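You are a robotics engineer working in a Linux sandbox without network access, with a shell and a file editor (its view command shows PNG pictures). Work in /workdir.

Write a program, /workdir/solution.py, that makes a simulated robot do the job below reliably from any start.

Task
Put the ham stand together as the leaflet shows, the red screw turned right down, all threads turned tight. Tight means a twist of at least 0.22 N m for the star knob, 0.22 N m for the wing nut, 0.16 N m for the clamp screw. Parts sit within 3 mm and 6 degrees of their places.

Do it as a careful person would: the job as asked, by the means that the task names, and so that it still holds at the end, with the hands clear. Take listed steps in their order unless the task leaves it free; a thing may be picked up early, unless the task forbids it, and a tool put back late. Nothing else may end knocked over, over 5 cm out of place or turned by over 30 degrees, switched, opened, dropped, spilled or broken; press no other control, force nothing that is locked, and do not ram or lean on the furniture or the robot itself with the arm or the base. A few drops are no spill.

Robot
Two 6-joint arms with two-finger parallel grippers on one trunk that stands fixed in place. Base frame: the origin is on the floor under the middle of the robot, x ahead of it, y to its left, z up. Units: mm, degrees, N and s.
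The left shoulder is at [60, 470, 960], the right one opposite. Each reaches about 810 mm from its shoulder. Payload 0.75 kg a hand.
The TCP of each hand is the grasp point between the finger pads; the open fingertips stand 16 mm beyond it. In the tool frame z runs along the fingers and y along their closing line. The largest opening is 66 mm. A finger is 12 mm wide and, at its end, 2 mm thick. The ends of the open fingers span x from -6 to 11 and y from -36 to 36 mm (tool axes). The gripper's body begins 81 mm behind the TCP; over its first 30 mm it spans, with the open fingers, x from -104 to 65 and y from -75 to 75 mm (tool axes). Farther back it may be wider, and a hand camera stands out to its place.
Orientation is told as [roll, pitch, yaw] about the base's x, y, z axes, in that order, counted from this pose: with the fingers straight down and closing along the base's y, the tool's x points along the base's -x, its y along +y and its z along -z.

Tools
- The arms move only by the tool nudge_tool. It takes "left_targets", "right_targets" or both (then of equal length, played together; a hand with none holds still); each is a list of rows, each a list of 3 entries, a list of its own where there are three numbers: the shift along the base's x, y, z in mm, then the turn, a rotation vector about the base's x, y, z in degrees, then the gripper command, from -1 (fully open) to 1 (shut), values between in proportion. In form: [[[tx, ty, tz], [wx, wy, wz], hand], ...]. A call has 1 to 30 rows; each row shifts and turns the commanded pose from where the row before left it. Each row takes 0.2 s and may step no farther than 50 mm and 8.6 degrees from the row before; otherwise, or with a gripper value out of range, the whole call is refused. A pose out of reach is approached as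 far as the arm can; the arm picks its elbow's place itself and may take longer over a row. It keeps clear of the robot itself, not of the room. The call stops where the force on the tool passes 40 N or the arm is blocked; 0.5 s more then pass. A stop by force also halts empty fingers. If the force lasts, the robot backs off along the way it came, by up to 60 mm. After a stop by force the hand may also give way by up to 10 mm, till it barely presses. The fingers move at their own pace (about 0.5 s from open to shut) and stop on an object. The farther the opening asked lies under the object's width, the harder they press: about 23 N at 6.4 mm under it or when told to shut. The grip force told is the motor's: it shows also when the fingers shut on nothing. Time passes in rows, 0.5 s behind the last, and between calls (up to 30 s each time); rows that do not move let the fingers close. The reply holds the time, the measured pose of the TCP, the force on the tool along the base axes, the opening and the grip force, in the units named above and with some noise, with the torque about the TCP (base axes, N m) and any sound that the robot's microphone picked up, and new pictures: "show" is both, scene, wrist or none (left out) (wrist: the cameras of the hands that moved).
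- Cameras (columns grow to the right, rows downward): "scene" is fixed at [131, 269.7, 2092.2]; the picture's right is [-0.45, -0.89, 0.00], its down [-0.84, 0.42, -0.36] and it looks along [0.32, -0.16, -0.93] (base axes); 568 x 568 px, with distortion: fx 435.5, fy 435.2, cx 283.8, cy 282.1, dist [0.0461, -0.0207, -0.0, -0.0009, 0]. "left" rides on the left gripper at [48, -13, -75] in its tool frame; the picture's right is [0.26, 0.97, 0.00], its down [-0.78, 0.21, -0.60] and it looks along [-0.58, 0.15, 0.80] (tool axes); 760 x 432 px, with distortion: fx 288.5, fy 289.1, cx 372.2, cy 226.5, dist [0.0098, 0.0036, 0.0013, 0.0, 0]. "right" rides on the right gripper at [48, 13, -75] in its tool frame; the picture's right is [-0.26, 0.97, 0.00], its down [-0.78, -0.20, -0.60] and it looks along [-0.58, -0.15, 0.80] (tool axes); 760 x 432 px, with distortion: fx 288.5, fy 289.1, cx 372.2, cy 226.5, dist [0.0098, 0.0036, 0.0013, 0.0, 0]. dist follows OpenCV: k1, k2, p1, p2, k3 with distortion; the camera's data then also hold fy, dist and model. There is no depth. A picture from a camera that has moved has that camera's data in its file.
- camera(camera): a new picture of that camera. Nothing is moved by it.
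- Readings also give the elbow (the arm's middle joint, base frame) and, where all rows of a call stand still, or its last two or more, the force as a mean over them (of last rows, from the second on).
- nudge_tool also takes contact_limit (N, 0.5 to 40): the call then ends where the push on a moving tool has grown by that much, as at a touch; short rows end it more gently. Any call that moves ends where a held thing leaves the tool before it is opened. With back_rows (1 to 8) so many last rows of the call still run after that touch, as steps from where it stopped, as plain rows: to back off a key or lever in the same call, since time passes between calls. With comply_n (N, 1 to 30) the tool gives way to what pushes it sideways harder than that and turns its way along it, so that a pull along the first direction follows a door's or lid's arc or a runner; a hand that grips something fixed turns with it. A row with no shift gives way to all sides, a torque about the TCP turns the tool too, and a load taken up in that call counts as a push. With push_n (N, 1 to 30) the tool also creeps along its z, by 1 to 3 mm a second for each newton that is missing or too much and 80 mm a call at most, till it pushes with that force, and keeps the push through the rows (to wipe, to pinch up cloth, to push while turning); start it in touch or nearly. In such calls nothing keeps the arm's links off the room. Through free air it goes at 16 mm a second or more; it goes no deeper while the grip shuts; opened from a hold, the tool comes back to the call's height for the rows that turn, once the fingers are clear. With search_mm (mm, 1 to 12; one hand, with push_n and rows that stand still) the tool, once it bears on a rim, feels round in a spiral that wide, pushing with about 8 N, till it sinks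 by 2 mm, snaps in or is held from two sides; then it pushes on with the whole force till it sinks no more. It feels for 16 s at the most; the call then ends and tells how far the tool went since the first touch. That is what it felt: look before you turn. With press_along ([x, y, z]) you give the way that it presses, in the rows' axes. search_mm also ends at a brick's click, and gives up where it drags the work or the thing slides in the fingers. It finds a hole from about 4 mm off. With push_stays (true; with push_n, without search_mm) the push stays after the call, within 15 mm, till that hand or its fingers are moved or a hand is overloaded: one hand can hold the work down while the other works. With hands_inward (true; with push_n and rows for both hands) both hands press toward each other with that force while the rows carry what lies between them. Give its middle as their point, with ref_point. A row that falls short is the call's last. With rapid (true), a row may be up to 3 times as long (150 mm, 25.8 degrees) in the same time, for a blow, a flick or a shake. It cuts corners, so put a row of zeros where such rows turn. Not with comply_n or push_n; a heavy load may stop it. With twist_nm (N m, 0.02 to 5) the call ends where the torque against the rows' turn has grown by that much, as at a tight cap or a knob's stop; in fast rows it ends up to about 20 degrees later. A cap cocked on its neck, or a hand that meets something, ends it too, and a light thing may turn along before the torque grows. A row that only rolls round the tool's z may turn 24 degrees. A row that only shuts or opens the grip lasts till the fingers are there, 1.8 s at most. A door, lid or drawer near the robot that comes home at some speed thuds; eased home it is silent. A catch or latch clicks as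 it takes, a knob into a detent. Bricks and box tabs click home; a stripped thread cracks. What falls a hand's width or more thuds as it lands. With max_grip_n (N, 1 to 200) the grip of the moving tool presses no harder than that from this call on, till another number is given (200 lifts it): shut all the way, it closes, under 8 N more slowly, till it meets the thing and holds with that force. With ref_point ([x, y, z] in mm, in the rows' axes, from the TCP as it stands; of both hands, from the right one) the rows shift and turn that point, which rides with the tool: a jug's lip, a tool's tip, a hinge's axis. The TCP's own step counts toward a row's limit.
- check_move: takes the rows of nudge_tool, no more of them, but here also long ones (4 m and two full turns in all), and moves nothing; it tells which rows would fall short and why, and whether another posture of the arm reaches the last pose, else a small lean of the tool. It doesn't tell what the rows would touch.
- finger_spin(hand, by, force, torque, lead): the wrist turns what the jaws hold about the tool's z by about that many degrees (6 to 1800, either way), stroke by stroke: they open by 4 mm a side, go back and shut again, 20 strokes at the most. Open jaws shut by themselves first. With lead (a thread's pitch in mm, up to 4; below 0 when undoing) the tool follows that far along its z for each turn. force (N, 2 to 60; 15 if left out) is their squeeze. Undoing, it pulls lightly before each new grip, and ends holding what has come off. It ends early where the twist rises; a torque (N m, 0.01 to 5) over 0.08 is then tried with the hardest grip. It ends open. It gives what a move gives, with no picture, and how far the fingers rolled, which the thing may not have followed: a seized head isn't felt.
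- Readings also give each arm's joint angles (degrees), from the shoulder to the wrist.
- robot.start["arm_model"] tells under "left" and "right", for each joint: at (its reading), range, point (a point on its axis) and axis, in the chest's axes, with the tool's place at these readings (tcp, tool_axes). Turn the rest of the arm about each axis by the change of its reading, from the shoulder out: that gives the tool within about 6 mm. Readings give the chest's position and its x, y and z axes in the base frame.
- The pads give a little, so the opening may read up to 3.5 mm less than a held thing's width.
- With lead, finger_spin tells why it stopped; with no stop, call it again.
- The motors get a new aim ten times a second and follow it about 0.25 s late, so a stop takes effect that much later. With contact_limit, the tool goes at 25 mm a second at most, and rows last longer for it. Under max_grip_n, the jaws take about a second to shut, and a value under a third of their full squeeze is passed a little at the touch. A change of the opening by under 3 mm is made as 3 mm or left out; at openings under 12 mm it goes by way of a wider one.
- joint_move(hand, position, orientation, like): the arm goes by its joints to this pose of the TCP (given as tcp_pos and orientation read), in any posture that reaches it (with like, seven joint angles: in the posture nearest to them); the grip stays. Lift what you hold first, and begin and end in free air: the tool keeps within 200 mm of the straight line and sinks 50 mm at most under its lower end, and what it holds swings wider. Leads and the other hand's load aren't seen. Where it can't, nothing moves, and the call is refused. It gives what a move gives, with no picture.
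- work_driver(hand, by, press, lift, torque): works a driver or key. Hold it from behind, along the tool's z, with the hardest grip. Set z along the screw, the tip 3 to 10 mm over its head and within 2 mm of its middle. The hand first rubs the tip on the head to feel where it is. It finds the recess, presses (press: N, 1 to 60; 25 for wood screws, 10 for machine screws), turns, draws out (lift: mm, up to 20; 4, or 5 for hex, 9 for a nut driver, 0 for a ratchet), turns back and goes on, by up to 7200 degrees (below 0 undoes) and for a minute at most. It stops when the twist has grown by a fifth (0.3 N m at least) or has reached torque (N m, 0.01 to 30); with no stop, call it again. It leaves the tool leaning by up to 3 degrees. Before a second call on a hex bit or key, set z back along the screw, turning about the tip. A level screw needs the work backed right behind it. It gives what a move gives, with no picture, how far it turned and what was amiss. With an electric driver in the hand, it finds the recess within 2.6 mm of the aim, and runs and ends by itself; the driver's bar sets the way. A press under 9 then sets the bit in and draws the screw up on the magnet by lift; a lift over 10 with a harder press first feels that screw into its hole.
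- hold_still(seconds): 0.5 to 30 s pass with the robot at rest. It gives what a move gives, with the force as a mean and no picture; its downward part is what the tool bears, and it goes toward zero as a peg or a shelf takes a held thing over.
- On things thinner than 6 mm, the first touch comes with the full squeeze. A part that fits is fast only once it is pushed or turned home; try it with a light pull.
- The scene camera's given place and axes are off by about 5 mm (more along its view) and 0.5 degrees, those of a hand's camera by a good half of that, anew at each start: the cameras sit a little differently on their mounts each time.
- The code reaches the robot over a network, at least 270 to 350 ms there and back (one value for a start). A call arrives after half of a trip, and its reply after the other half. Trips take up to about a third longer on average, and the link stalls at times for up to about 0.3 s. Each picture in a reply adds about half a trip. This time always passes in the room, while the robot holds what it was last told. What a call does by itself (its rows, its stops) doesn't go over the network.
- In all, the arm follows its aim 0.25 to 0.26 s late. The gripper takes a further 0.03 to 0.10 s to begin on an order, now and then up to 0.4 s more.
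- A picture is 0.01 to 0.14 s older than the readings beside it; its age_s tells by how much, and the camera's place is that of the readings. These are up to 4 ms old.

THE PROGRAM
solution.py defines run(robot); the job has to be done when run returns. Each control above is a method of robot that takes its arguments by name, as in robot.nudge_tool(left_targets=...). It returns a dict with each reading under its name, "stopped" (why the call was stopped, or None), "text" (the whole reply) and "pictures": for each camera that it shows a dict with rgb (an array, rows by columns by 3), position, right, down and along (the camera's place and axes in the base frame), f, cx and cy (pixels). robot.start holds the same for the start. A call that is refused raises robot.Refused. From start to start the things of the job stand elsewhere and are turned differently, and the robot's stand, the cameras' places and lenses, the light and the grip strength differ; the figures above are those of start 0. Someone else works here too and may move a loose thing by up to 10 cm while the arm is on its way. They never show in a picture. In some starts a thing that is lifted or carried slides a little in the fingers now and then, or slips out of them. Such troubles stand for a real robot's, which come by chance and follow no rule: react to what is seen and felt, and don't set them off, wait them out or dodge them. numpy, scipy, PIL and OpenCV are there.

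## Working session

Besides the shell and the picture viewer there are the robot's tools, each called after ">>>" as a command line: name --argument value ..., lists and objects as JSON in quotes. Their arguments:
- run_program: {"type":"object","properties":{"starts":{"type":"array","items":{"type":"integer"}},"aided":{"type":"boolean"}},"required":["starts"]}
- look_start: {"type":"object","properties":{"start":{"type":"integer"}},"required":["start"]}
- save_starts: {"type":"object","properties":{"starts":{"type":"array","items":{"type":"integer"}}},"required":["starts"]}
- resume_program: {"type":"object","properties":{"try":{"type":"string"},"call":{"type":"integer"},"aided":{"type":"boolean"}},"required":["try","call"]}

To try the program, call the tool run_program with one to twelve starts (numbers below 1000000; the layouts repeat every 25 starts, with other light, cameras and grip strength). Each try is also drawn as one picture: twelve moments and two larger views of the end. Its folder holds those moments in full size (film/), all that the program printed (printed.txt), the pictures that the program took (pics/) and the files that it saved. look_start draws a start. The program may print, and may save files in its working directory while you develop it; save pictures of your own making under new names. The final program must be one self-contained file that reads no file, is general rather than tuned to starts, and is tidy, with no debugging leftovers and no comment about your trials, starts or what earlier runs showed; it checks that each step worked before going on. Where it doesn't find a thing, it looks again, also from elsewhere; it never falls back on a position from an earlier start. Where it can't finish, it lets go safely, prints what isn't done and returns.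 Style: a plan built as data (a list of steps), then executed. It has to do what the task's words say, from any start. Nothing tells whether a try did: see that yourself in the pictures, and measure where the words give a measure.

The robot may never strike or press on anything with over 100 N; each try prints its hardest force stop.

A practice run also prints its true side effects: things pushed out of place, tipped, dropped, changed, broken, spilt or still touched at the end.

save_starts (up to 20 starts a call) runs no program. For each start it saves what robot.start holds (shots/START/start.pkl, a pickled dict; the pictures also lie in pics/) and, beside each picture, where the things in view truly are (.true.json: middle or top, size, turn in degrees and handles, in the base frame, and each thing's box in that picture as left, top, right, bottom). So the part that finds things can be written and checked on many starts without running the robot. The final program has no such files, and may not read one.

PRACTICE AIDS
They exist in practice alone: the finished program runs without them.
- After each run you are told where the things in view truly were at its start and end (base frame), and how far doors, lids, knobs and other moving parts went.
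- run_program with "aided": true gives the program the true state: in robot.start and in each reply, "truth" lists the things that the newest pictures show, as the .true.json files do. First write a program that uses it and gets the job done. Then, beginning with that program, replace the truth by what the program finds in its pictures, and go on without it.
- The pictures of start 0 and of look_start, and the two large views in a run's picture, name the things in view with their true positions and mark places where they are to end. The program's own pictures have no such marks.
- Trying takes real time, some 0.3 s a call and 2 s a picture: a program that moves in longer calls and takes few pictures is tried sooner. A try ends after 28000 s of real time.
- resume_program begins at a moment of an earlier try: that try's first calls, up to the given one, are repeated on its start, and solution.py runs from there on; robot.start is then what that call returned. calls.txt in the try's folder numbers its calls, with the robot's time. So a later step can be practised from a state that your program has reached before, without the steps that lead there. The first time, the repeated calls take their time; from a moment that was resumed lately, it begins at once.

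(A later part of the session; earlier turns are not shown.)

```bash
cd /workdir; sed -n 330,640p src/80*.py; cat src/90*.py src/95*.py
```

```text
                tight = self.work()
            finally:
                self.bench.withdraw(self.arm, self.opening, max(25 - self.lift, 0))


class WingNut(Thread):
    """With their tips on the foot, the fingers pinch the hub and slip on against the wings when it gets hard."""
    leans = box(range(-55, 56, 5), range(-30, 31, 5), (0,))[:, :2]
    stage = 1
    steady_elbow = 52
    slack = 130
    watch_every = 1
    press = 5           # how far under the foot's top the fingertips are aimed

    @property
    def lift(self):
        return 33 + self.height

    @property
    def first(self):
        """The first hold that lies well enough between the wings."""
        leads = (heading(self.holds[:, :3, 1].T) - self.yaw) % 180
        overlaps = abs(leads - 88) - 50 + 0.45 * angle(self.holds[:, :3, 2], -EZ)
        return np.argmin(np.arange(len(leads)) + np.maximum(overlaps, 0) ** 2 / 6)

    def level(self, height):
        return self.placed(0)

    def depths(self, rotations):
        lowest = (rotations[..., 2, :] @ box((-4.5, 6), (-10, 10), (0,)).T).min(-1)
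        return (GRIPS['nut'][0] + lowest) / -rotations[..., 2, 2]

    @property
    def boss(self):
        return apply(self.bench.seat(step_for('foot')), PARTS['foot'].pieces[1])

    def room(self):
        return self.bench.room(self.part, step_for('foot').part, besides=[self.boss])

    def crowding(self, tools):
        return np.exp(3.3 - 0.8 * Relief([self.boss]).clearance(tools, finger_skin(16)))

    def watch(self, view):
        foot, due, centre = step_for('foot').part, self.bench.seat(step_for('foot')), self.part.centre
        still, moved = (refine({'foot': foot.shape}, due, [view], (spread, spread, 0.2, 0.1, 0.1, spread / 3), (6, 3, 2, 1.2),
                               self.bench.blockers(centre, foot)) for spread in (0.5, 3))
        if moved.share > still.share + 0.1 and norm(apply(moved.pose @ inverse(due), centre) - centre) > 3.5:
            raise Trouble('the stand has slid')
        super().watch(view)

    def span_cost(self, span):
        """Only a swing of about half a turn meets the wings however they stand."""
        return max(185 - span, 0) / 4 if span > (135 if self.lowest else 175) else np.inf

    def close_in(self):
        arm, start = self.arm, shifted(self.tools[self.first], 6 * EZ)
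        if self.at != self.first:
            self.swing_back(False)
        arm.slide(start, 8, free=False)
        if arm.tool[2, 3] > start[2, 3] + 7:
            return False
        arm.anchor()
        if arm.trim(start, PADS, np.diag([1, 1, 0.4]), 1.1) > 4:
            return False
        arm.follow(self.path()[:1], free=False)
        return True

    def path(self):
        return self.arm.solve(shifted(self.tools[self.at:], -self.press * EZ))


# ---------------------------------------------------------------------------------------------
# Carrying out a step.
# ---------------------------------------------------------------------------------------------
class Job(Bench):
    held = None

    def do(self, step):
        """Works until the step is seen to be done, going on from whatever state a mishap leaves."""
        self.shunned, self.looked_after, views, knocks, tight = [], [], [], 0, False
        for _ in range(30):
            try:
                if not views and not self.held:
                    views = self.study_seat(step)
                if step.part not in self.parts:
                    step.part = self.next_part(step)
                if not step.part.seated:
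                    planner, tight = Planner(self.arms, self.room(step.part), step, self.seat(step)), False
                    self.held = self.held or self.take(step.part, planner)
                    self.deliver(planner, views)
                if step.part.seated and not self.confirm(step):
                    views = []
                elif step.part.seated:
                    if not step.twist or tight and step.part.pose[2, 3] < step.home[2, 3] + 2:
                        return
                    (WingNut if step.kind == 'nut' else Thread)(self, step).tighten()
                    tight = True
            except Trouble as trouble:
                print(f'{step.name}: {trouble}')
                knocks += isinstance(trouble, Stopped) and not trouble.is_slip
                if knocks > 2:
                    raise GiveUp('the arm keeps running into something') from trouble
                if isinstance(trouble, Lost):
                    self.give_up_on(step)
                if isinstance(trouble, (Stopped, Lost)) and not self.held:
                    views = []
        raise GiveUp('too many tries')

    def give_up_on(self, step):
        """Deals with a part that has gone astray: it may have dropped into its seat, or lie anywhere near."""
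        part, dropped, self.held = step.part, self.held, None
        if dropped and norm((part.centre - apply(self.seat(step), part.shape.middle))[:2]) < 12:
            part.seated, part.pose = True, self.seat(step)
        else:
            self.forget(part)

    def seat(self, step):
        host = step_for(step.host)
        return nearest_twin(host.kind, host.part.pose, host.seat) @ inverse(host.seat) @ step.seat if host else self.board @ step.seat

    def study_seat(self, step):
        """Two close views of the post or hole that a part goes to."""
        views = self.looks_at(apply(self.seat(step), step.depth * EZ), (110, 140, 180), 2)
        self.follow_board(step.seat[:3, 3], views)
        self.fit_seat(step, views)
        return views

    def fit_board(self, place, views, guess=np.eye(4), spread=1.5):
        reaches = (12, 8, 5) * (spread > 3) + (3, 2, 1.2, 1.2)
        return refine(STAND, guess, views, (spread, spread, 0.3, 0.05, 0.05, spread / 4), reaches, self.blockers(place))

    def follow_board(self, place, views):
        """If close views of a place hint that the mat has slid, looks from afar, and lets the world's frame go with it."""
        near, far = self.fit_board(place, views), self.fit_board(place, views, spread=6)
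        if views and (far.share > near.share + 0.08 or near.share < 0.4 or norm(apply(near.pose, place) - place) > 3):
            wide = self.looks_at(place * (0, 0.7, 0) + DECK * EZ, (240, 300), 3, views[0].arm)
            guesses = [np.eye(4), far.pose, pose(board_centre(wide + views, np.zeros(3), 60))]
            fit = max((self.fit_board(place, wide + views, guess, 9) for guess in guesses), key=lambda fit: fit.share)
            if fit.share > 0.4 and norm(apply(fit.pose, place) - place) > 2:
                for arm in self.arms:
                    rebase(arm, [view for view in views if view.arm is arm], inverse(fit.pose))

    def fit_seat(self, step, views):
        """Fits the board, and the part that has the step's hole."""
        place, host = step.seat[:3, 3], step_for(step.host)
        fit = self.fit_board(place, views)
        self.board = fit.pose if fit.share > 0.4 and norm(apply(fit.pose, place) - place) < 4 else np.eye(4)
        if host:
            due = self.board @ host.seat
            fit = refine({host.kind: host.part.shape}, due, views, (1, 1, 0.3, 0.2, 0.2, 1), (3, 2, 1.2, 1.2), self.blockers(place, host.part))
            host.part.pose = fit.pose if fit.share > 0.4 and displacement(host.kind, due, fit.pose) < 4 else due

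    def next_part(self, step):
        """The loose part of the step's kind that is in its seat already, or else the easiest to build in."""
        if self.missing(step.kind):
            self.search(step.kind)
        loose = [part for part in self.parts if part.kind == step.kind and not part.seated]
        for part in loose:
            if step.accepts(inverse(self.seat(step)) @ part.pose):
                part.seated = True
                return part
        if len(loose) > 1:
            loose.sort(key=lambda part: Planner(self.arms, self.room(part), step, self.seat(step)).pick(part.pose).cost)
        if not loose:
            raise GiveUp('the part is nowhere to be seen')
        return loose[0]

    def approach(self, part, planner):
        """Brings an open hand before a part and looks until the pick is sure."""
        views = []
        for _ in range(6):
            pick, planned = planner.pick(part.pose), part.pose
            if pick.cost == np.inf:
                self.locate(part, self.looks_at(part.centre, (120, 160, 210), 3))
                raise Trouble('there is no way to take hold of the part')
            arm, before = pick.arm, backed(pick.tool, 40)
            views = [view for view in views if view.arm is arm]
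            if not views:
                views = self.looks_at(part.centre, (120, 160, 210), 1, arm, [(before @ arm.mount)[:3, 3]])
                self.locate(part, views)
            if displacement(part.kind, planned, part.pose) < 7:
                with self.shunning(pick.tool):
                    self.go(arm, arm.solve(before), self.room(), opening=pick.opening)
                views.append(arm.look())
                self.locate(part, views)
                self.catch_up(part, views)
                motion = part.pose @ inverse(planned)
                pick.tool, pick.pose = motion @ pick.tool, motion @ pick.pose
                if displacement(part.kind, planned, part.pose) < 7 and pick_risk(planner.room, arm, pick.tool[None], pick.opening) < np.inf:
                    return pick
                self.shunned.append(pick.tool)
        raise Trouble('the views of the part do not agree')

    @contextmanager
    def shunning(self, tool):
        """Keeps later plans away from a tool pose if there is trouble with it now."""
        try:
            yield
        except Trouble:
            self.shunned.append(tool)
            raise

    def take(self, part, planner):
        pick = self.approach(part, planner)
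        arm, pinch = pick.arm, pick.grasp.pinch
        with self.shunning(pick.tool):
            try:
                for back, pace in ((14, 12), (-0.5, 5)):
                    arm.slide(backed(pick.tool, back), pace)
                    miss = arm.trim(backed(pick.tool, back), PADS, pick.tool[:3, :3] * (1, 1, 0.35 if back < 0 else 0.1), 0.6)
                if miss > 3:
                    raise Trouble('the hand is held up')
                arm.grip(0)
                as_it_lay, line = inverse(pick.pose) @ arm.tool, unit(np.array(pinch.line, float))
                squared_up = about(pinch.point, swing(as_it_lay[:3, 1], line * np.sign(line @ as_it_lay[:3, 1]))) @ as_it_lay
                holds = [shifted(hold, hold[:3, 1] * (hold[:3, 1] @ (pinch.point - hold[:3, 3]))) for hold in (squared_up, as_it_lay)]
                held = Held(part, arm, pinch, holds)
                if not held.has_width:
                    raise Trouble('the fingers have missed their hold')
            except Trouble:
                self.withdraw(arm, pick.opening)
                raise
        self.held = held
        in_seat = norm((part.centre - planner.seat[:3, 3])[:2]) < 6
        arm.slide(shifted(arm.tool, max(30, in_seat * (planner.step.entry + 15 - part.pose[2, 3])) * EZ), 8)
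        held.check()
        return held

    def withdraw(self, arm, opening, distance=35):
        arm.relax()
        arm.grip(opening)
        arm.anchor()
        arm.slide(backed(arm.tool, distance), 8)

    def let_go(self, placement, seated=False):
        held, self.held = self.held, None
        held.part.pose, held.part.seated = placement, seated
        self.withdraw(held.arm, held.pinch.opening)

    def deliver(self, planner, views):
        """Takes the held part to its seat, or to a place for a new hold."""
        held, step, arm = self.held, planner.step, self.held.arm
        if held.has_shifted:
            held.check()
        for _ in range(8):
            drop, planned = planner.drop(arm, held.hold, held.pinch, held.can_be_seated), held.hold
            if drop.cost == np.inf:
                raise GiveUp('there is no place to bring the part to')
            hover = shifted(drop.pose, (step.depth * drop.is_seat + HOVER) * EZ) @ held.hold
            with self.shunning(hover):
                self.go(arm, arm.solve(hover), planner.room, held.load)
            view = held.check()
            if displacement(step.kind, inverse(planned), inverse(held.hold)) > 4:
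                continue
            if not drop.is_seat:
                self.shunned.append(drop.pose @ held.hold)
                held.touch_down(drop)
                return self.let_go(drop.rest)
            self.fit_seat(step, views + [view])
            drop.pose = self.seat(step) @ inverse(planner.seat) @ drop.pose
            if held.insert(step, drop):
                return self.let_go(drop.pose if step.twist else self.seat(step), seated=True)
            held.misses.append(held.holds[0])
            arm.relax()
            arm.slide(shifted(arm.tool, max(hover[2, 3] - arm.tool[2, 3], 20) * EZ), 8)
            held.check()
        raise Trouble('the part keeps shifting in the fingers')

    def confirm(self, step):
        """Tells whether the step's part is seen in its seat, or on its thread; if not, it counts as loose again."""
        part, views, expected = step.part, [], inverse(self.seat(step)) @ step.part.pose
        spread, yaws = ((1, 1, 3, 2, 2, 20), range(0, 360 // part.shape.symmetry, 30)) if step.twist else ((1.5, 1.5, 2, 3, 3, 2), [0])
        for enough in (GOOD_FIT + 0.1, GOOD_FIT - 0.2):
            views += self.looks_at(part.centre, (120, 150, 190), 2, unlike=[view.pose[:3, 3] for view in views])
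            self.follow_board(step.seat[:3, 3], views)
            self.fit_seat(step, views)
            seat, blockers = self.seat(step), self.blockers(part.centre, part)
            fits = [refine({part.kind: part.shape}, seat @ expected @ spun(EZ, yaw), views, spread, (5, 3, 2, 1.2, 1.2), blockers) for yaw in yaws]
            fit = judge(part.kind, fits, views, blockers)[0]
            if fit.score > enough and step.accepts(inverse(seat) @ fit.pose):
                part.pose = fit.pose
                break
        else:
            part.seated = False
            self.locate(part, views)
        part.seated = step.accepts(inverse(seat) @ part.pose)
        if part.seated:
            part.pose = pose(seat[:3, 3] * (1, 1, 0) + part.pose[2, 3] * EZ, turn(heading(part.pose[:3, 0]) * EZ)) if step.twist else seat
        return part.seated

    def stand_down(self):
        """Puts down what is still held and takes the hands away."""
        with suppress(Trouble):
            if self.held:
                held, room = self.held, self.room(self.held.part)
                step = next(step for step in PLAN if step.part is held.part)
                drop = Planner(self.arms, room, step, self.seat(step)).drop(held.arm, held.hold, held.pinch, False)
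                self.go(held.arm, held.arm.solve(shifted(drop.pose, HOVER * EZ) @ held.hold), room, held.load)
                held.touch_down(drop)
                self.let_go(drop.rest)
        if self.held:
            self.let_go(self.held.pose)
        self.park()


# ---------------------------------------------------------------------------------------------
# The job, in the leaflet's order.
# ---------------------------------------------------------------------------------------------
@dataclass(eq=False)
class Step:
    name: str
    kind: str
    seat: np.ndarray        # the part's pose on the board when it is home, or when its thread is about to bite
    entry: float            # the height at which its underside meets the post or hole
    free_fall: float = 0    # from how high over its seat it may be left to slide home
    travel: float = 0       # for a thread: how far it is to be screwed down
    twist: float = 0        # for a thread: the twist that makes it tight, N m
    host: str = None        # the part that has its hole, if that is not in the board
    spread: float = 0       # how far to either side of its middle it has to find its way in
    shallow: bool = False   # whether it can seem to be in while an edge still lies on the rim
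    part: Part = None       # the part that is taken for it

    @property
    def depth(self):
        return self.entry - self.seat[2, 3]

    @property
    def home(self):
        return shifted(self.seat, -self.travel * EZ)

    def accepts(self, offset):
        """Whether a part with this pose in the seat's frame is home, or on its thread."""
        shape, offset = PARTS[self.kind], nearest_twin(self.kind, offset, np.eye(4))
        *aside, up = apply(offset, shape.middle) - shape.middle
        if self.twist:
            has_bitten = up < -1.5
            return norm(aside) < 4 and -self.travel - 4 < up < self.depth + 0.5 and angle(offset[:3, 2], EZ) < (25 if has_bitten else 9)
        return norm(aside) < 2.5 and abs(up) < 1.6 and norm(turn_vector(offset)) < (3 if self.shallow else 5)


def pair(name, kind, x, y, z, entry, **more):
    return [Step(f'{side} {name}', kind, pose((sign * x, y, z)), entry, **more) for side, sign in (('far', 1), ('near', -1))]


PLAN = [
    Step('cradle foot on the studs', 'foot', pose((0, STUD_Y, DECK)), STUD_TOP, spread=STUD_X),
    *pair('wing nut', 'nut', STUD_X, STUD_Y, DECK + 15.5, STUD_TOP, travel=7.5, twist=0.22),
    Step('cradle in its foot', 'cradle', pose((0, STUD_Y, DECK + 8)), DECK + 28, free_fall=10, host='foot'),
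    Step('drip dish in the recess', 'dish', pose((0, RECESS_Y, DECK - 5), turn(90 * EZ)), DECK, spread=40, shallow=True),
    *pair('steady pin', 'pin', PIN_X, PIN_Y, DECK - 17, DECK),
    *pair('foot ring', 'ring', ROD_X, ROD_Y, DECK, ROD_TOP, free_fall=65),
    *pair('column', 'column', ROD_X, ROD_Y, DECK + 10, ROD_TOP, free_fall=50),
    Step('yoke on the columns', 'yoke', pose((0, ROD_Y, DECK + 90)), ROD_TOP, free_fall=35, spread=ROD_X),
    *pair('spacer sleeve', 'sleeve', ROD_X, ROD_Y, DECK + 118, ROD_TOP, free_fall=25),
    Step('clamp bar', 'bar', pose((0, ROD_Y, DECK + 148)), ROD_TOP, free_fall=10, spread=ROD_X),
    *pair('star knob', 'knob', ROD_X, ROD_Y, DECK + 166.5, ROD_TOP, travel=6.5, twist=0.22),
    Step('red clamp screw', 'screw', pose((0, ROD_Y, DECK + 143)), DECK + 160, free_fall=6, travel=7.5, twist=0.16, host='bar'),
]
LOOSE_FITS = [step for step in PLAN if step.kind in ('cradle', 'dish', 'pin')]     # looked at once more at the end


def step_for(kind):
    return next((step for step in PLAN if step.kind == kind), None)


def run(robot):
    job, left = Job(robot), PLAN + LOOSE_FITS
    try:
        job.survey()
        while left:
            job.do(left[0])
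            left.pop(0)
    except (Trouble, GiveUp, robot.Refused) as trouble:
        print('Giving up:', trouble)
    with suppress(Trouble, robot.Refused):
        job.stand_down()
    print('Not done: ' + ', '.join(dict.fromkeys(step.name for step in left)) if left else 'The ham stand is put together.')
```

```bash
cd /workdir; cat src/65*.py; cat src/35*.py
```

```text
# ---------------------------------------------------------------------------------------------
# Grasps, and chains of them that bring a part from where it lies to its seat.
# ---------------------------------------------------------------------------------------------
@dataclass
class Pinch:
    """Where the pads meet a part: the point between them, their closing line, the width there and how poor a hold it is."""
    point: tuple
    line: tuple
    width: float
    penalty: float = 0.0
    off_seat: float = 0.0   # how much poorer it is for putting the part in
    gap: float = 13.0       # how much wider than the part the jaws are opened

    @property
    def opening(self):
        return min(self.width + self.gap, WIDEST)


NEVER = np.inf
PINCHES = {
    'ring': [Pinch((0, 0, 5.5), EY, 38), Pinch((0, 0, 7.7), EY, 38, 1), Pinch((0, 14, 5), EZ, 10, 3, 2)],
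    'column': [Pinch((0, 0, 74), EY, 30, 0.5), Pinch((0, 0, 34), EY, 30)],
    'sleeve': [Pinch((0, 0, 15), EY, 18), Pinch((0, 0, 22), EY, 18, 0.5), Pinch((0, 3, 15), EZ, 30, 2, NEVER)],
    'yoke': [Pinch((0, 0, 7), EY, 26), Pinch((22, 0, 12), EY, 26, 0.5), Pinch((45, 0, 21), EY, 26, 4, NEVER),
             Pinch((0, 4, 5.5), EZ, 11, 2, 2), Pinch((45, 4, 14), EZ, 28, 4, NEVER)],
    'bar': [Pinch((0, 0, 6), EY, 26), Pinch((0, 0, 8.5), EY, 26, 0.5), Pinch((20, 0, 7), EY, 26, 1.5, 1),
            Pinch((45, 0, 7), EY, 26, 5, NEVER), Pinch((0, 6, 6), EZ, 12, 2, 2)],
    'knob': [Pinch((0, 0, 21.5), EY, 29), Pinch((0, 0, 21.5), EX, 34, 1.5), Pinch((0, 0, 6), EY, 18, 2, NEVER)],
    'screw': [Pinch((0, 0, 38), EY, 25.5), Pinch((0, 0, 38), EX, 30, 1), Pinch((0, 0, 12), EY, 7.8, 3, NEVER)],
    'foot': [Pinch((0, 0, 20), EY, 24), Pinch((0, 0, 20), EX, 24), Pinch((0, 0, 5), EY, 44, 1),
             Pinch((24, 12, 4), EZ, 8, 4, NEVER)],
    'nut': [Pinch((0, 0, 6.5), EY, 16), Pinch((0, 5, 5), EZ, 10, 1, NEVER, gap=9), Pinch((0, 0, 15), EX, 40, 9, NEVER)],
    'cradle': [Pinch((0, 0, 31), EY, 38), Pinch((0, 0, 17), EX, 12, 2, NEVER), Pinch((0, 0, 10), EY, 12, 3, NEVER),
               Pinch((36, 11, 47), (-0.45, 0, 0.89), 5, 3, 2)],
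    'dish': [Pinch((0, 0, 13), EY, 56), Pinch((22, 0, 13), EY, 56, 1), Pinch((54, 0, 13), EX, 2, 3)],
    'pin': [Pinch((0, 0, 46), EY, 12), Pinch((0, 0, 36), EY, 12)],
}
# How a part may be put down; all others upright.
RESTS = {'column': [UP, SIDE], 'yoke': [UP, SIDE], 'knob': [UP, SIDE], 'screw': [SIDE], 'cradle': [UP, SIDE], 'pin': [SIDE]}
# Parts that fall upright when they are let go tipped on an edge: the ways in which that edge may lie, and how far out.
TIPPING = {'nut': ((-30, 0, 30), 8), 'yoke': ((0,), 13), 'bar': ((0,), 13), 'foot': ((0,), 22)}
BRUSH = 5.0             # so much of the jaws' opening may then brush the ground
PAD_MIDDLE, FINGERTIP = 2.5, 16.0
REGRASP = 7.0           # what it costs to put a part down and take it anew
HAPHAZARD = 60.0        # the same if it is not known how it will come to lie
SPOTS = ([(x, y, DECK) for x, y in ((-52, 20), (0, -55), (-52, 85), (52, 60), (0, 115), (52, -15), (-52, -15))]
         + [(-92, y, MAT_TOP) for y in (-60, -20, 20, 60, -170, 170)]
         + [(x, side * y, MAT_TOP) for x in (-75, -30, 30) for y in (270, 330, 390, 450) for side in (1, -1)])
SKEWS = [14 * np.array(steps) for steps in itertools.product(range(-2, 3), repeat=3) if norm(steps) <= 2]
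ROUGH_SKIN = np.vstack([skin(HAND_BODY, 22.0), skin(fingers(40), 18.0)])
HOVER = 22.0            # how far over a seat's entry a part is brought first


@dataclass
class Grasp:
    pinch: Pinch
    hold: np.ndarray    # the tool in the part's frame
    penalty: float


@cache
def grasps(kind):
    """The ways to close the fingers on a part without touching it elsewhere."""
    shape, found, body, jaws = PARTS[kind], [], Shape(HAND_BODY), cache(lambda opening: Shape(fingers(opening)))
    for pinch, side, pitch, (depth, penalty) in itertools.product(
            PINCHES[kind], (1, -1), np.arange(0, 360, 7.5), ((3.5, 1.2), (6.5, 0.3), (10, 0))):
        line = side * unit(np.array(pinch.line, float))
        if side < 0 and pinch.point[:2] == (0, 0) and line[2] == 0:
            continue
        along = turn(line * pitch) @ unit(np.cross(line, EY if abs(line[1]) < 0.9 else EX))
        axes = np.c_[np.cross(line, along), line, along]
        hold = pose(pinch.point - axes @ (PAD_MIDDLE, 0, FINGERTIP - depth), axes)
        part = apply(inverse(hold), shape.skin)
        touching = [(jaws(pinch.width + 2.5).distance(part), 0), (body.distance(part), 5)]
        coming = [(jaws(pinch.opening).distance(part + back * EZ), 1) for back in (10, 25)]
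        if all(distance.min() > least for distance, least in touching + coming):
            found.append(Grasp(pinch, hold, pinch.penalty + penalty))
    return found


@cache
def twins(kind):
    """The motions that bring a part onto itself."""
    shape = PARTS[kind]
    turns = [spun(EZ, yaw) for yaw in np.arange(0, 360, 360 / (shape.symmetry or 24))]
    return np.array(turns + [about(shape.middle, 180 * EX) @ other for other in turns if shape.flips])


@cache
def releases(kind, upright):
    """The poses in which a part can be let go, from the one in which it is to rest, and their penalties."""
    sides, edge = TIPPING[kind] if upright and kind in TIPPING else ((), 0)
    tips = [(np.eye(4), 0)] + [(pose(EZ) @ spun(EZ, side + half) @ about(-edge * EY, tilt * EX) @ spun(EZ, -side - half), penalty)
                               for side in sides for half in (0, 180) for tilt, penalty in ((26, 1), (32, 1.5), (38, 3.5))]
    return np.vstack([tip @ twins(kind) for tip, _ in tips]), np.repeat([penalty for _, penalty in tips], len(twins(kind)))


def resting(kind, rotation):
    """A part's pose when it is turned so and touches the ground with its middle over the origin."""
    shape = PARTS[kind]
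    return pose(-rotation @ shape.middle * (1, 1, 0) - (shape.corners @ rotation[2]).min() * EZ, rotation)


def nearest_twin(kind, placement, like):
    """Of the poses that fill the same space, the one that is turned least from another."""
    poses = placement @ twins(kind)
    best = poses[np.sum(poses[:, :3, :3] * like[:3, :3], axis=(1, 2)).argmax()]
    return best if PARTS[kind].symmetry else best @ spun(EZ, heading(like[:3, 0] @ best[:3, :3]))


def displacement(kind, first, second):
    """How far any point of a part moves from one pose to another."""
    return norm(apply(first, PARTS[kind].corners) - apply(nearest_twin(kind, second, first), PARTS[kind].corners), axis=1).max()


def squared(kind, placement):
    """A round part's pose, turned about its own axis so that its y lies level."""
    if PARTS[kind].symmetry or abs(placement[2, 2]) > 0.9995:
        return placement
    return placement @ spun(EZ, np.degrees(np.arctan2(placement[2, 1], placement[2, 0])))


def pick_risk(room, arm, tools, opening):
    return room.risk_along(arm, [tools, backed(tools, 15), backed(tools, 40), shifted(tools, 30 * EZ)], opening)


def seat_risk(room, arm, tools, opening, depth, free_fall):
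    """For tools that hold a part where it is to rest: the risk of bringing it there, and how far above they let go."""
    falls = [fall for fall in (0, 3, 6, 10, 16, 25, 35, 50, 65) if fall <= free_fall]
    above = np.arange(depth + HOVER, falls[-1], -25)
    risk, best = room.risk_along(arm, [shifted(tools, up * EZ) for up in above], opening), np.full(len(tools), np.inf)
    heights = np.zeros(len(tools))
    for fall in reversed(falls):
        some, there = np.isfinite(risk), shifted(tools, fall * EZ)
        risk[some] = np.maximum(risk[some], room.risk(arm, there[some], opening))
        total = risk + 0.5 * fall ** 0.5
        better = total < best
        total[better] += room.risk(arm, backed(there[better], 35), opening) / 2
        better = total < best
        best[better], heights[better] = total[better], fall
    return best, heights


def rough_risk(room, arm, tools, opening):
    """A quick guess at pick_risk for open ground."""
    risk = np.maximum(strain(arm.solve(tools)), strain(arm.solve(shifted(tools, 30 * EZ))))
    for relief, points, least, weight, fade in ((ground(), np.vstack(fingers(opening)), 0.9, 3, 1.5),
                                                (room.whole, np.vstack(HAND_BODY), 6, 15, 4),
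                                                (room.things, ROUGH_SKIN, 9, 25, 4)):
        some = np.isfinite(risk)
        clearance = relief.clearance(tools[some], points)
        risk[some] += np.where(clearance > least, weight * np.exp(-abs(clearance) / fade), np.inf)
    return risk


@dataclass
class Pick:
    cost: float
    arm: Arm
    grasp: Grasp
    tool: np.ndarray
    opening: float
    pose: np.ndarray        # the part's, as the twin that the grasp is meant for


@dataclass
class Drop:
    cost: float
    pose: np.ndarray        # where the part touches down
    fall: float             # how far above that it is let go
    rest: np.ndarray        # where it comes to rest
    is_seat: bool = False


class Planner:
    """Weighs the ways to bring one kind of part into the seat of a step."""

    def __init__(self, arms, room, step, seat):
        self.arms, self.room, self.step, self.seat = arms, room, step, seat
        self.grasps, self.twins, self.checked = grasps(step.kind), twins(step.kind), set()
        self.penalty = np.array([grasp.penalty for grasp in self.grasps])
        self.turns = np.array([spun(EZ, yaw) for yaw in range(0, 360, 15)]) if step.twist else self.twins
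        self.seating = self.table(seat, lambda *how: seat_risk(*how, step.depth, step.free_fall)[0], self.turns).min(-1)
        self.seating += [grasp.pinch.off_seat for grasp in self.grasps]

    def table(self, placement, risk_of, turns, narrower=0):
        """Risks by arm, grasp and turn of a part that lies so."""
        tools = squared(self.step.kind, placement) @ turns @ np.array([[grasp.hold] for grasp in self.grasps])
        openings = np.array([[grasp.pinch.opening] for grasp in self.grasps]) - narrower
        risks = np.full((len(self.arms), *tools.shape[:2]), np.inf)
        for (k, arm), opening in itertools.product(enumerate(self.arms), np.unique(openings)):
            some = (tools[..., 2, 2] < 0.05) & (openings == opening)
            if some.any():
                risks[k][some] = risk_of(self.room, arm, tools[some], opening)
        return risks

    @cached_property
    def spots(self):
        """Free places on flat ground, well apart; a shallow seat can be bridged."""
        radius, found = PARTS[self.step.kind].radius, []
        for spot in np.array(SPOTS + [(-15, RECESS_Y - 15, DECK)] * self.step.shallow, float):
            flat = np.ptp(ground().height(spot + lathe([(0.55 * radius, 0)]))) < 1
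            if flat and self.are_free(shifted(self.rests, spot)).mean() > 0.3 and all(norm(spot - other) > 70 for other in found):
                found.append(spot)
        return found

    @cached_property
    def rests(self):
        kind = self.step.kind
        return np.array([resting(kind, rotation) for rotation in attitudes(kind, RESTS.get(kind, [UP]), 20)])

    def are_free(self, poses):
        points = PARTS[self.step.kind].skin
        return (self.room.things.clearance(poses, points) > 10) & (ground().clearance(poses, points) > -1)

    @cached_property
    def placements(self):
        """Poses in which the part can rest on free, flat ground."""
        return [placement for spot in self.spots for placement in shifted(self.rests, spot)[self.are_free(shifted(self.rests, spot))]]

    def ways_via(self, placement, risk_of):
        """The risks, by arm and grasp, of putting the part down so and of taking it from there."""
        turns, penalties = releases(self.step.kind, placement[2, 2] > 0.99)
        risks = self.table(placement, risk_of, turns, BRUSH * (penalties > 0)) + penalties
        return risks.min(-1), risks[..., penalties == 0].min(-1)

    @cached_property
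    def via(self):
        """The ways by all placements; they are guesses until a chain leads there."""
        return np.stack([self.ways_via(placement, rough_risk) for placement in self.placements], -1)

    def onward(self, entry):
        """What it costs to go on from each placement; entry() tells what it costs to get there."""
        while True:
            (putting, taking), held = self.via, self.seating
            for _ in range(4):
                going = (taking + (self.penalty + held)[..., None]).reshape(-1, len(self.placements))
                lying = REGRASP + going.min(0)
                held = np.minimum(self.seating, (putting + lying).min(-1))
            chain = [np.argmin(entry() + lying)]
            for _ in range(3):
                grip = np.unravel_index(going[:, chain[-1]].argmin(), held.shape)
                if held[grip] < self.seating[grip]:
                    chain.append(np.argmin(putting[grip] + lying))
            if self.checked.issuperset(chain):
                return lying
            for k in set(chain) - self.checked:
                self.via[..., k] = self.ways_via(self.placements[k], pick_risk)
                self.checked.add(k)

    def square_pick(self, placement, risk_of, narrower, extra):
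        picking = self.table(placement, risk_of, self.twins, narrower) + self.penalty[:, None] + extra
        costs = picking + np.minimum(self.seating[..., None], HAPHAZARD)
        if costs.min() > picking.min() + self.seating.min() + REGRASP and self.placements:
            lying = self.onward(lambda: (picking.min(-1)[..., None] + self.via[0]).min((0, 1)))
            costs = np.minimum(costs, picking + (self.via[0] + lying).min(-1)[..., None])
        arm, k, twin = np.unravel_index(costs.argmin(), costs.shape)
        grasp, taken = self.grasps[k], squared(self.step.kind, placement) @ self.twins[twin]
        return Pick(costs.min(), self.arms[arm], grasp, taken @ grasp.hold, grasp.pinch.opening - narrower, taken)

    def pick(self, placement):
        """How best to take a part that lies so: squarely, else with barely open jaws, else askew for them to square it."""
        shape, best = PARTS[self.step.kind], self.square_pick(placement, pick_risk, 0, 0)

        def skew_risk(room, arm, tools, opening):
            risk, jaws = pick_risk(room, arm, tools, opening), Shape(fingers(opening))
            for k in np.nonzero(np.isfinite(risk))[0]:
                part = apply(inverse(tools[k]) @ placement, shape.skin)
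                risk[k] += 0 if min(jaws.distance(part + back * EZ).min() for back in (0, 12)) > 1.5 else np.inf
            return risk

        for skew in sorted(SKEWS, key=norm):
            narrower, extra = (0, 4 + norm(skew) / 3) if skew.any() else (6, 3)
            if best.cost > self.seating.min() + REGRASP * (1 + skew.any()) + extra:
                skewed = about(apply(placement, shape.bulk), placement[:3, :3] @ skew) @ placement
                other = self.square_pick(skewed, skew_risk, narrower, extra)
                if other.cost < best.cost:
                    best, other.pose = other, placement @ inverse(skewed) @ other.pose
        return best

    def drop(self, arm, hold, pinch, may_seat):
        """Where best to bring a part that is held so: into its seat, or to a place where it can be taken anew."""
        kind, poses = self.step.kind, self.seat @ self.turns
        risk, falls = seat_risk(self.room.lenient(), arm, poses @ hold, pinch.opening, self.step.depth, self.step.free_fall)
        k = risk.argmin()
        best = Drop(risk[k] + pinch.off_seat if may_seat else np.inf, poses[k], falls[k], poses[k], True)
        if best.cost > self.seating.min() + REGRASP and self.placements:
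            ways = [releases(kind, placement[2, 2] > 0.99) for placement in self.placements]
            poses = np.vstack([squared(kind, placement) @ turns for placement, (turns, _) in zip(self.placements, ways)])
            places = np.repeat(np.arange(len(ways)), [len(turns) for turns, _ in ways])
            risk, falls = np.concatenate([penalties for _, penalties in ways]).astype(float), np.zeros(len(poses))
            for some, opening, free_fall in ((risk == 0, pinch.opening, 6), (risk > 0, pinch.opening - BRUSH, 0)):
                more, falls[some] = seat_risk(self.room, arm, poses[some] @ hold, opening, 0, free_fall)
                risk[some] += more
            risk += self.onward(lambda: np.array([risk[places == k].min() for k in range(len(ways))]))[places]
            k = risk.argmin()
            best = min(best, Drop(risk[k], poses[k], falls[k], self.placements[places[k]]), key=lambda drop: drop.cost)
        return best if best.cost < HAPHAZARD else min(best, self.dump(arm, hold, pinch), key=lambda drop: drop.cost)

    def dump(self, arm, hold, pinch):
        """A way to put the part down as it comes, as near to its seat and as little tipped as may be."""
        kind = self.step.kind
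        rotations = [aim(*how) @ hold[:3, :3].T for how in itertools.product(range(0, 360, 30), range(-60, 61, 15), (0, 45, 90, -45))]
        poses = np.array([shifted(resting(kind, rotation), spot) for spot in self.spots or SPOTS for rotation in rotations])
        risk, falls = seat_risk(self.room, arm, poses @ hold, pinch.opening, 0, 16)
        tipped = np.min([angle(poses[:, 2, :3], (twin @ np.r_[up, 0])[:3]) for up in RESTS.get(kind, [UP]) for twin in self.twins], axis=0)
        risk += HAPHAZARD + tipped / 8 + norm((poses - self.seat)[:, :3, 3], axis=1) / 60 + 30 * ~self.are_free(poses)
        k = risk.argmin()
        return Drop(risk[k], poses[k], falls[k], poses[k])


# ---------------------------------------------------------------------------------------------
# What stands in the way.
# ---------------------------------------------------------------------------------------------
MAT = box((-110, 110), (-550, 550), (0, MAT_TOP))
WORKPLACE = [box((-134, 460), (-880, 880), (-30, 0)), MAT]
FITTINGS = ([lathe([(4.5, 0), (4.5, 19)], (70, y)) for y in (270, 340, 410, 470)]
            + [box((-22, 25), (y - 5, y + 5), (0, 16)) for y in (495, 445, -285, -335)]
            + [box((53, 87), (-414, -251), (0, 33)), box((54, 86), (-501, -469), (0, 25))]
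            + [box((-86, -75), (y - 15, y + 15), (0, 25)) for y in (-115, 115)]
            + [box((-15, 15), (y - 5.5, y + 5.5), (0, 25)) for y in (-205.5, 205.5)])
CLUTTER = [box((395, 460), (-880, 880), (0, 330)), box((320, 400), (90, 880), (0, 330)),
           box((-130, 110), (600, 880), (0, 4)), box((-80, 60), (615, 880), (0, 35)), box((170, 330), (715, 880), (0, 35)),
           box((158, 330), (454, 690), (0, 16)), box((198, 330), (480, 660), (0, 55)), box((186, 330), (260, 434), (0, 16)),
           box((155, 262), (133, 206), (0, 33)), box((160, 400), (-880, -685), (0, 25)), lathe([(72, 0), (72, 73)], (27, -690)),
           prism([(222, -530), (240, -680), (400, -680), (400, -505)], 0, 200)]
FURNITURE = Shape([MAT] + FITTINGS[4:10])
FINGER_SKIN = np.vstack([skin([np.vstack([FINGER[0][:4], (FINGER[0][:4] + FINGER[0][4:]) / 2])], 3.0),
                         skin(FINGER, 7.0)])
BODY_SKIN = skin(HAND_BODY, 11.0)
BODY_MARGIN = 5.0


def finger_skin(opening):
    return np.vstack([(FINGER_SKIN + (0, opening / 2, 0)) * (1, side, 1) for side in (-1, 1)])


class Relief:
    """Solids as seen from above: the height of what stands on each square millimetre."""
    CORNER, SIZE = np.array([-260, -880]), np.array([720, 1760])
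    REACHES = (0, 1, 2, 4, 7, 12, 20)
    LINK_RADIUS = 42

    def __init__(self, solids, ground=None):
        top = np.full(self.SIZE, -400, np.float32) if ground is None else ground.top.copy()
        for solid in solids:
            self.stamp(top, solid)
        self.top, self.spread = top, None

    def stamp(self, top, solid):
        low = np.clip(np.floor(solid.min(0)[:2]) - self.CORNER, 0, self.SIZE).astype(int)
        high = np.clip(np.ceil(solid.max(0)[:2]) + 1 - self.CORNER, 0, self.SIZE).astype(int)
        x, y = np.ogrid[low[0]:high[0], low[1]:high[1]]
        roof, floor = np.inf, -np.inf
        for a, b, c, d in planes_of(solid):
            height = -(a * (x + self.CORNER[0]) + b * (y + self.CORNER[1]) + d - 0.3) / (c if abs(c) > 1e-6 else 1e-6)
            roof, floor = (np.minimum(roof, height), floor) if c > -1e-6 else (roof, np.maximum(floor, height))
        patch = top[low[0]:high[0], low[1]:high[1]]
        np.maximum(patch, np.where(roof >= floor, roof - 0.3, -400), out=patch)

    def levels(self):
        """The relief, widened by each of the reaches and by the radius of the arm's links."""
        if self.spread is None:
            level, self.spread = np.round(self.top * 10).astype(np.int16), []
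            for reach in range(self.REACHES[-1] + 1):
                if reach in self.REACHES:
                    self.spread.append(level.ravel())
                level = cv2.dilate(level, cv2.getStructuringElement((cv2.MORPH_CROSS, cv2.MORPH_RECT)[reach % 2], (3, 3)))
            side = 2 * (self.LINK_RADIUS - self.REACHES[-1]) - 9
            self.spread.append(cv2.dilate(level, np.ones((side, side), np.uint8)).ravel())
        return self.spread

    def cells(self, points):
        x = np.clip((points[..., 0] + (0.5 - self.CORNER[0])).astype(np.int32), 0, self.SIZE[0] - 1)
        y = np.clip((points[..., 1] + (0.5 - self.CORNER[1])).astype(np.int32), 0, self.SIZE[1] - 1)
        return x * self.SIZE[1] + y

    def height(self, points, reach=0):
        return self.levels()[self.REACHES.index(reach)][self.cells(np.asarray(points))] / 10

    def clearance(self, poses, points):
        """The room, up to 20 mm, that is left round some points in each of many poses (below zero: they touch)."""
        levels, rooms = self.levels(), []
        for some in np.array_split(np.float32(poses), len(poses) // 100 + 1):
            placed = carry(some, np.float32(points))
            cells, z = self.cells(placed), 10 * placed[..., 2]
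            room = np.full(z.shape, float(self.REACHES[-1]), np.float32)
            near = z < levels[-2][cells] + 10 * self.REACHES[-1]
            cells, z = cells[near], z[near]
            gaps = [reach ** 2 + (np.maximum(z - level[cells], 0) / 10) ** 2 for reach, level in zip(self.REACHES, levels[1:-1])]
            room[near] = np.minimum(np.sqrt(np.min(gaps, axis=0)), (z - levels[0][cells]) / 10)
            rooms.append(room.min(-1))
        return np.concatenate(rooms)

    def room_for(self, arm, joints, points=None):
        """The clearance of an arm in each of some postures, with these points (tool frame) beside its body."""
        tools = arm.place(joints)
        elbow, wrist, _ = links(joints + arm.offsets)
        line = apply(arm.base, elbow[:, None] + (wrist - elbow)[:, None] * np.linspace(0, 1, 12)[:, None])
        room = np.minimum((line[..., 2] - self.levels()[-1][self.cells(line)] / 10).min(-1) - self.LINK_RADIUS,
                          self.clearance(tools, BODY_SKIN) - BODY_MARGIN)
        return room if points is None else np.minimum(room, self.clearance(tools, points))


@cache
def ground():
    return Relief(WORKPLACE + BOARD.pieces)


@cache
def furnishings():
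    return Relief(FITTINGS + CLUTTER)


class Room:
    """The ground, which the fingertips may come close to, and the things on it, which they should not."""

    def __init__(self, solids, shunned=()):
        self.things, self.shunned = Relief(solids, furnishings()), shunned      # tool poses that have brought no luck
        self.whole = Relief([], ground())
        np.maximum(self.whole.top, self.things.top, out=self.whole.top)
        self.leniency = 0

    def lenient(self):
        """The same room for a hand that is committed to its hold, and may brush things."""
        room = copy.copy(self)
        room.leniency = 1.2
        return room

    def risk(self, arm, tools, opening):
        """How bad each of these tool poses is: infinite if out of reach or in touch with something."""
        joints, points = arm.solve(tools), finger_skin(opening)
        risk = strain(joints)
        for other in self.shunned:
            risk += 4 * np.exp(-np.sum(((tools - other) / (0.45, 0.45, 0.45, 15)) ** 2, axis=(1, 2)))
        for measure, least, weight, fade in ((lambda some: ground().clearance(tools[some], points), 0.8, 3, 1.5),
                                             (lambda some: self.whole.room_for(arm, joints[some]), 0, 5, 3),
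                                             (lambda some: self.things.clearance(tools[some], points), 0.8, 10, 2.5)):
            some = np.isfinite(risk)
            if some.any():
                room = measure(some)
                risk[some] += np.where(room > least - self.leniency, weight * np.exp(-np.maximum(room, 0) / fade), np.inf)
        return risk

    def risk_along(self, arm, stages, opening):
        """The worst risk that each of some tools meets in going through stages."""
        risk = np.zeros(len(stages[0]))
        for tools in stages:
            risk[leeway(arm.solve(tools)) <= 0] = np.inf
        for tools in stages:
            some = np.isfinite(risk)
            risk[some] = np.maximum(risk[some], self.risk(arm, tools[some], opening))
        return risk
```

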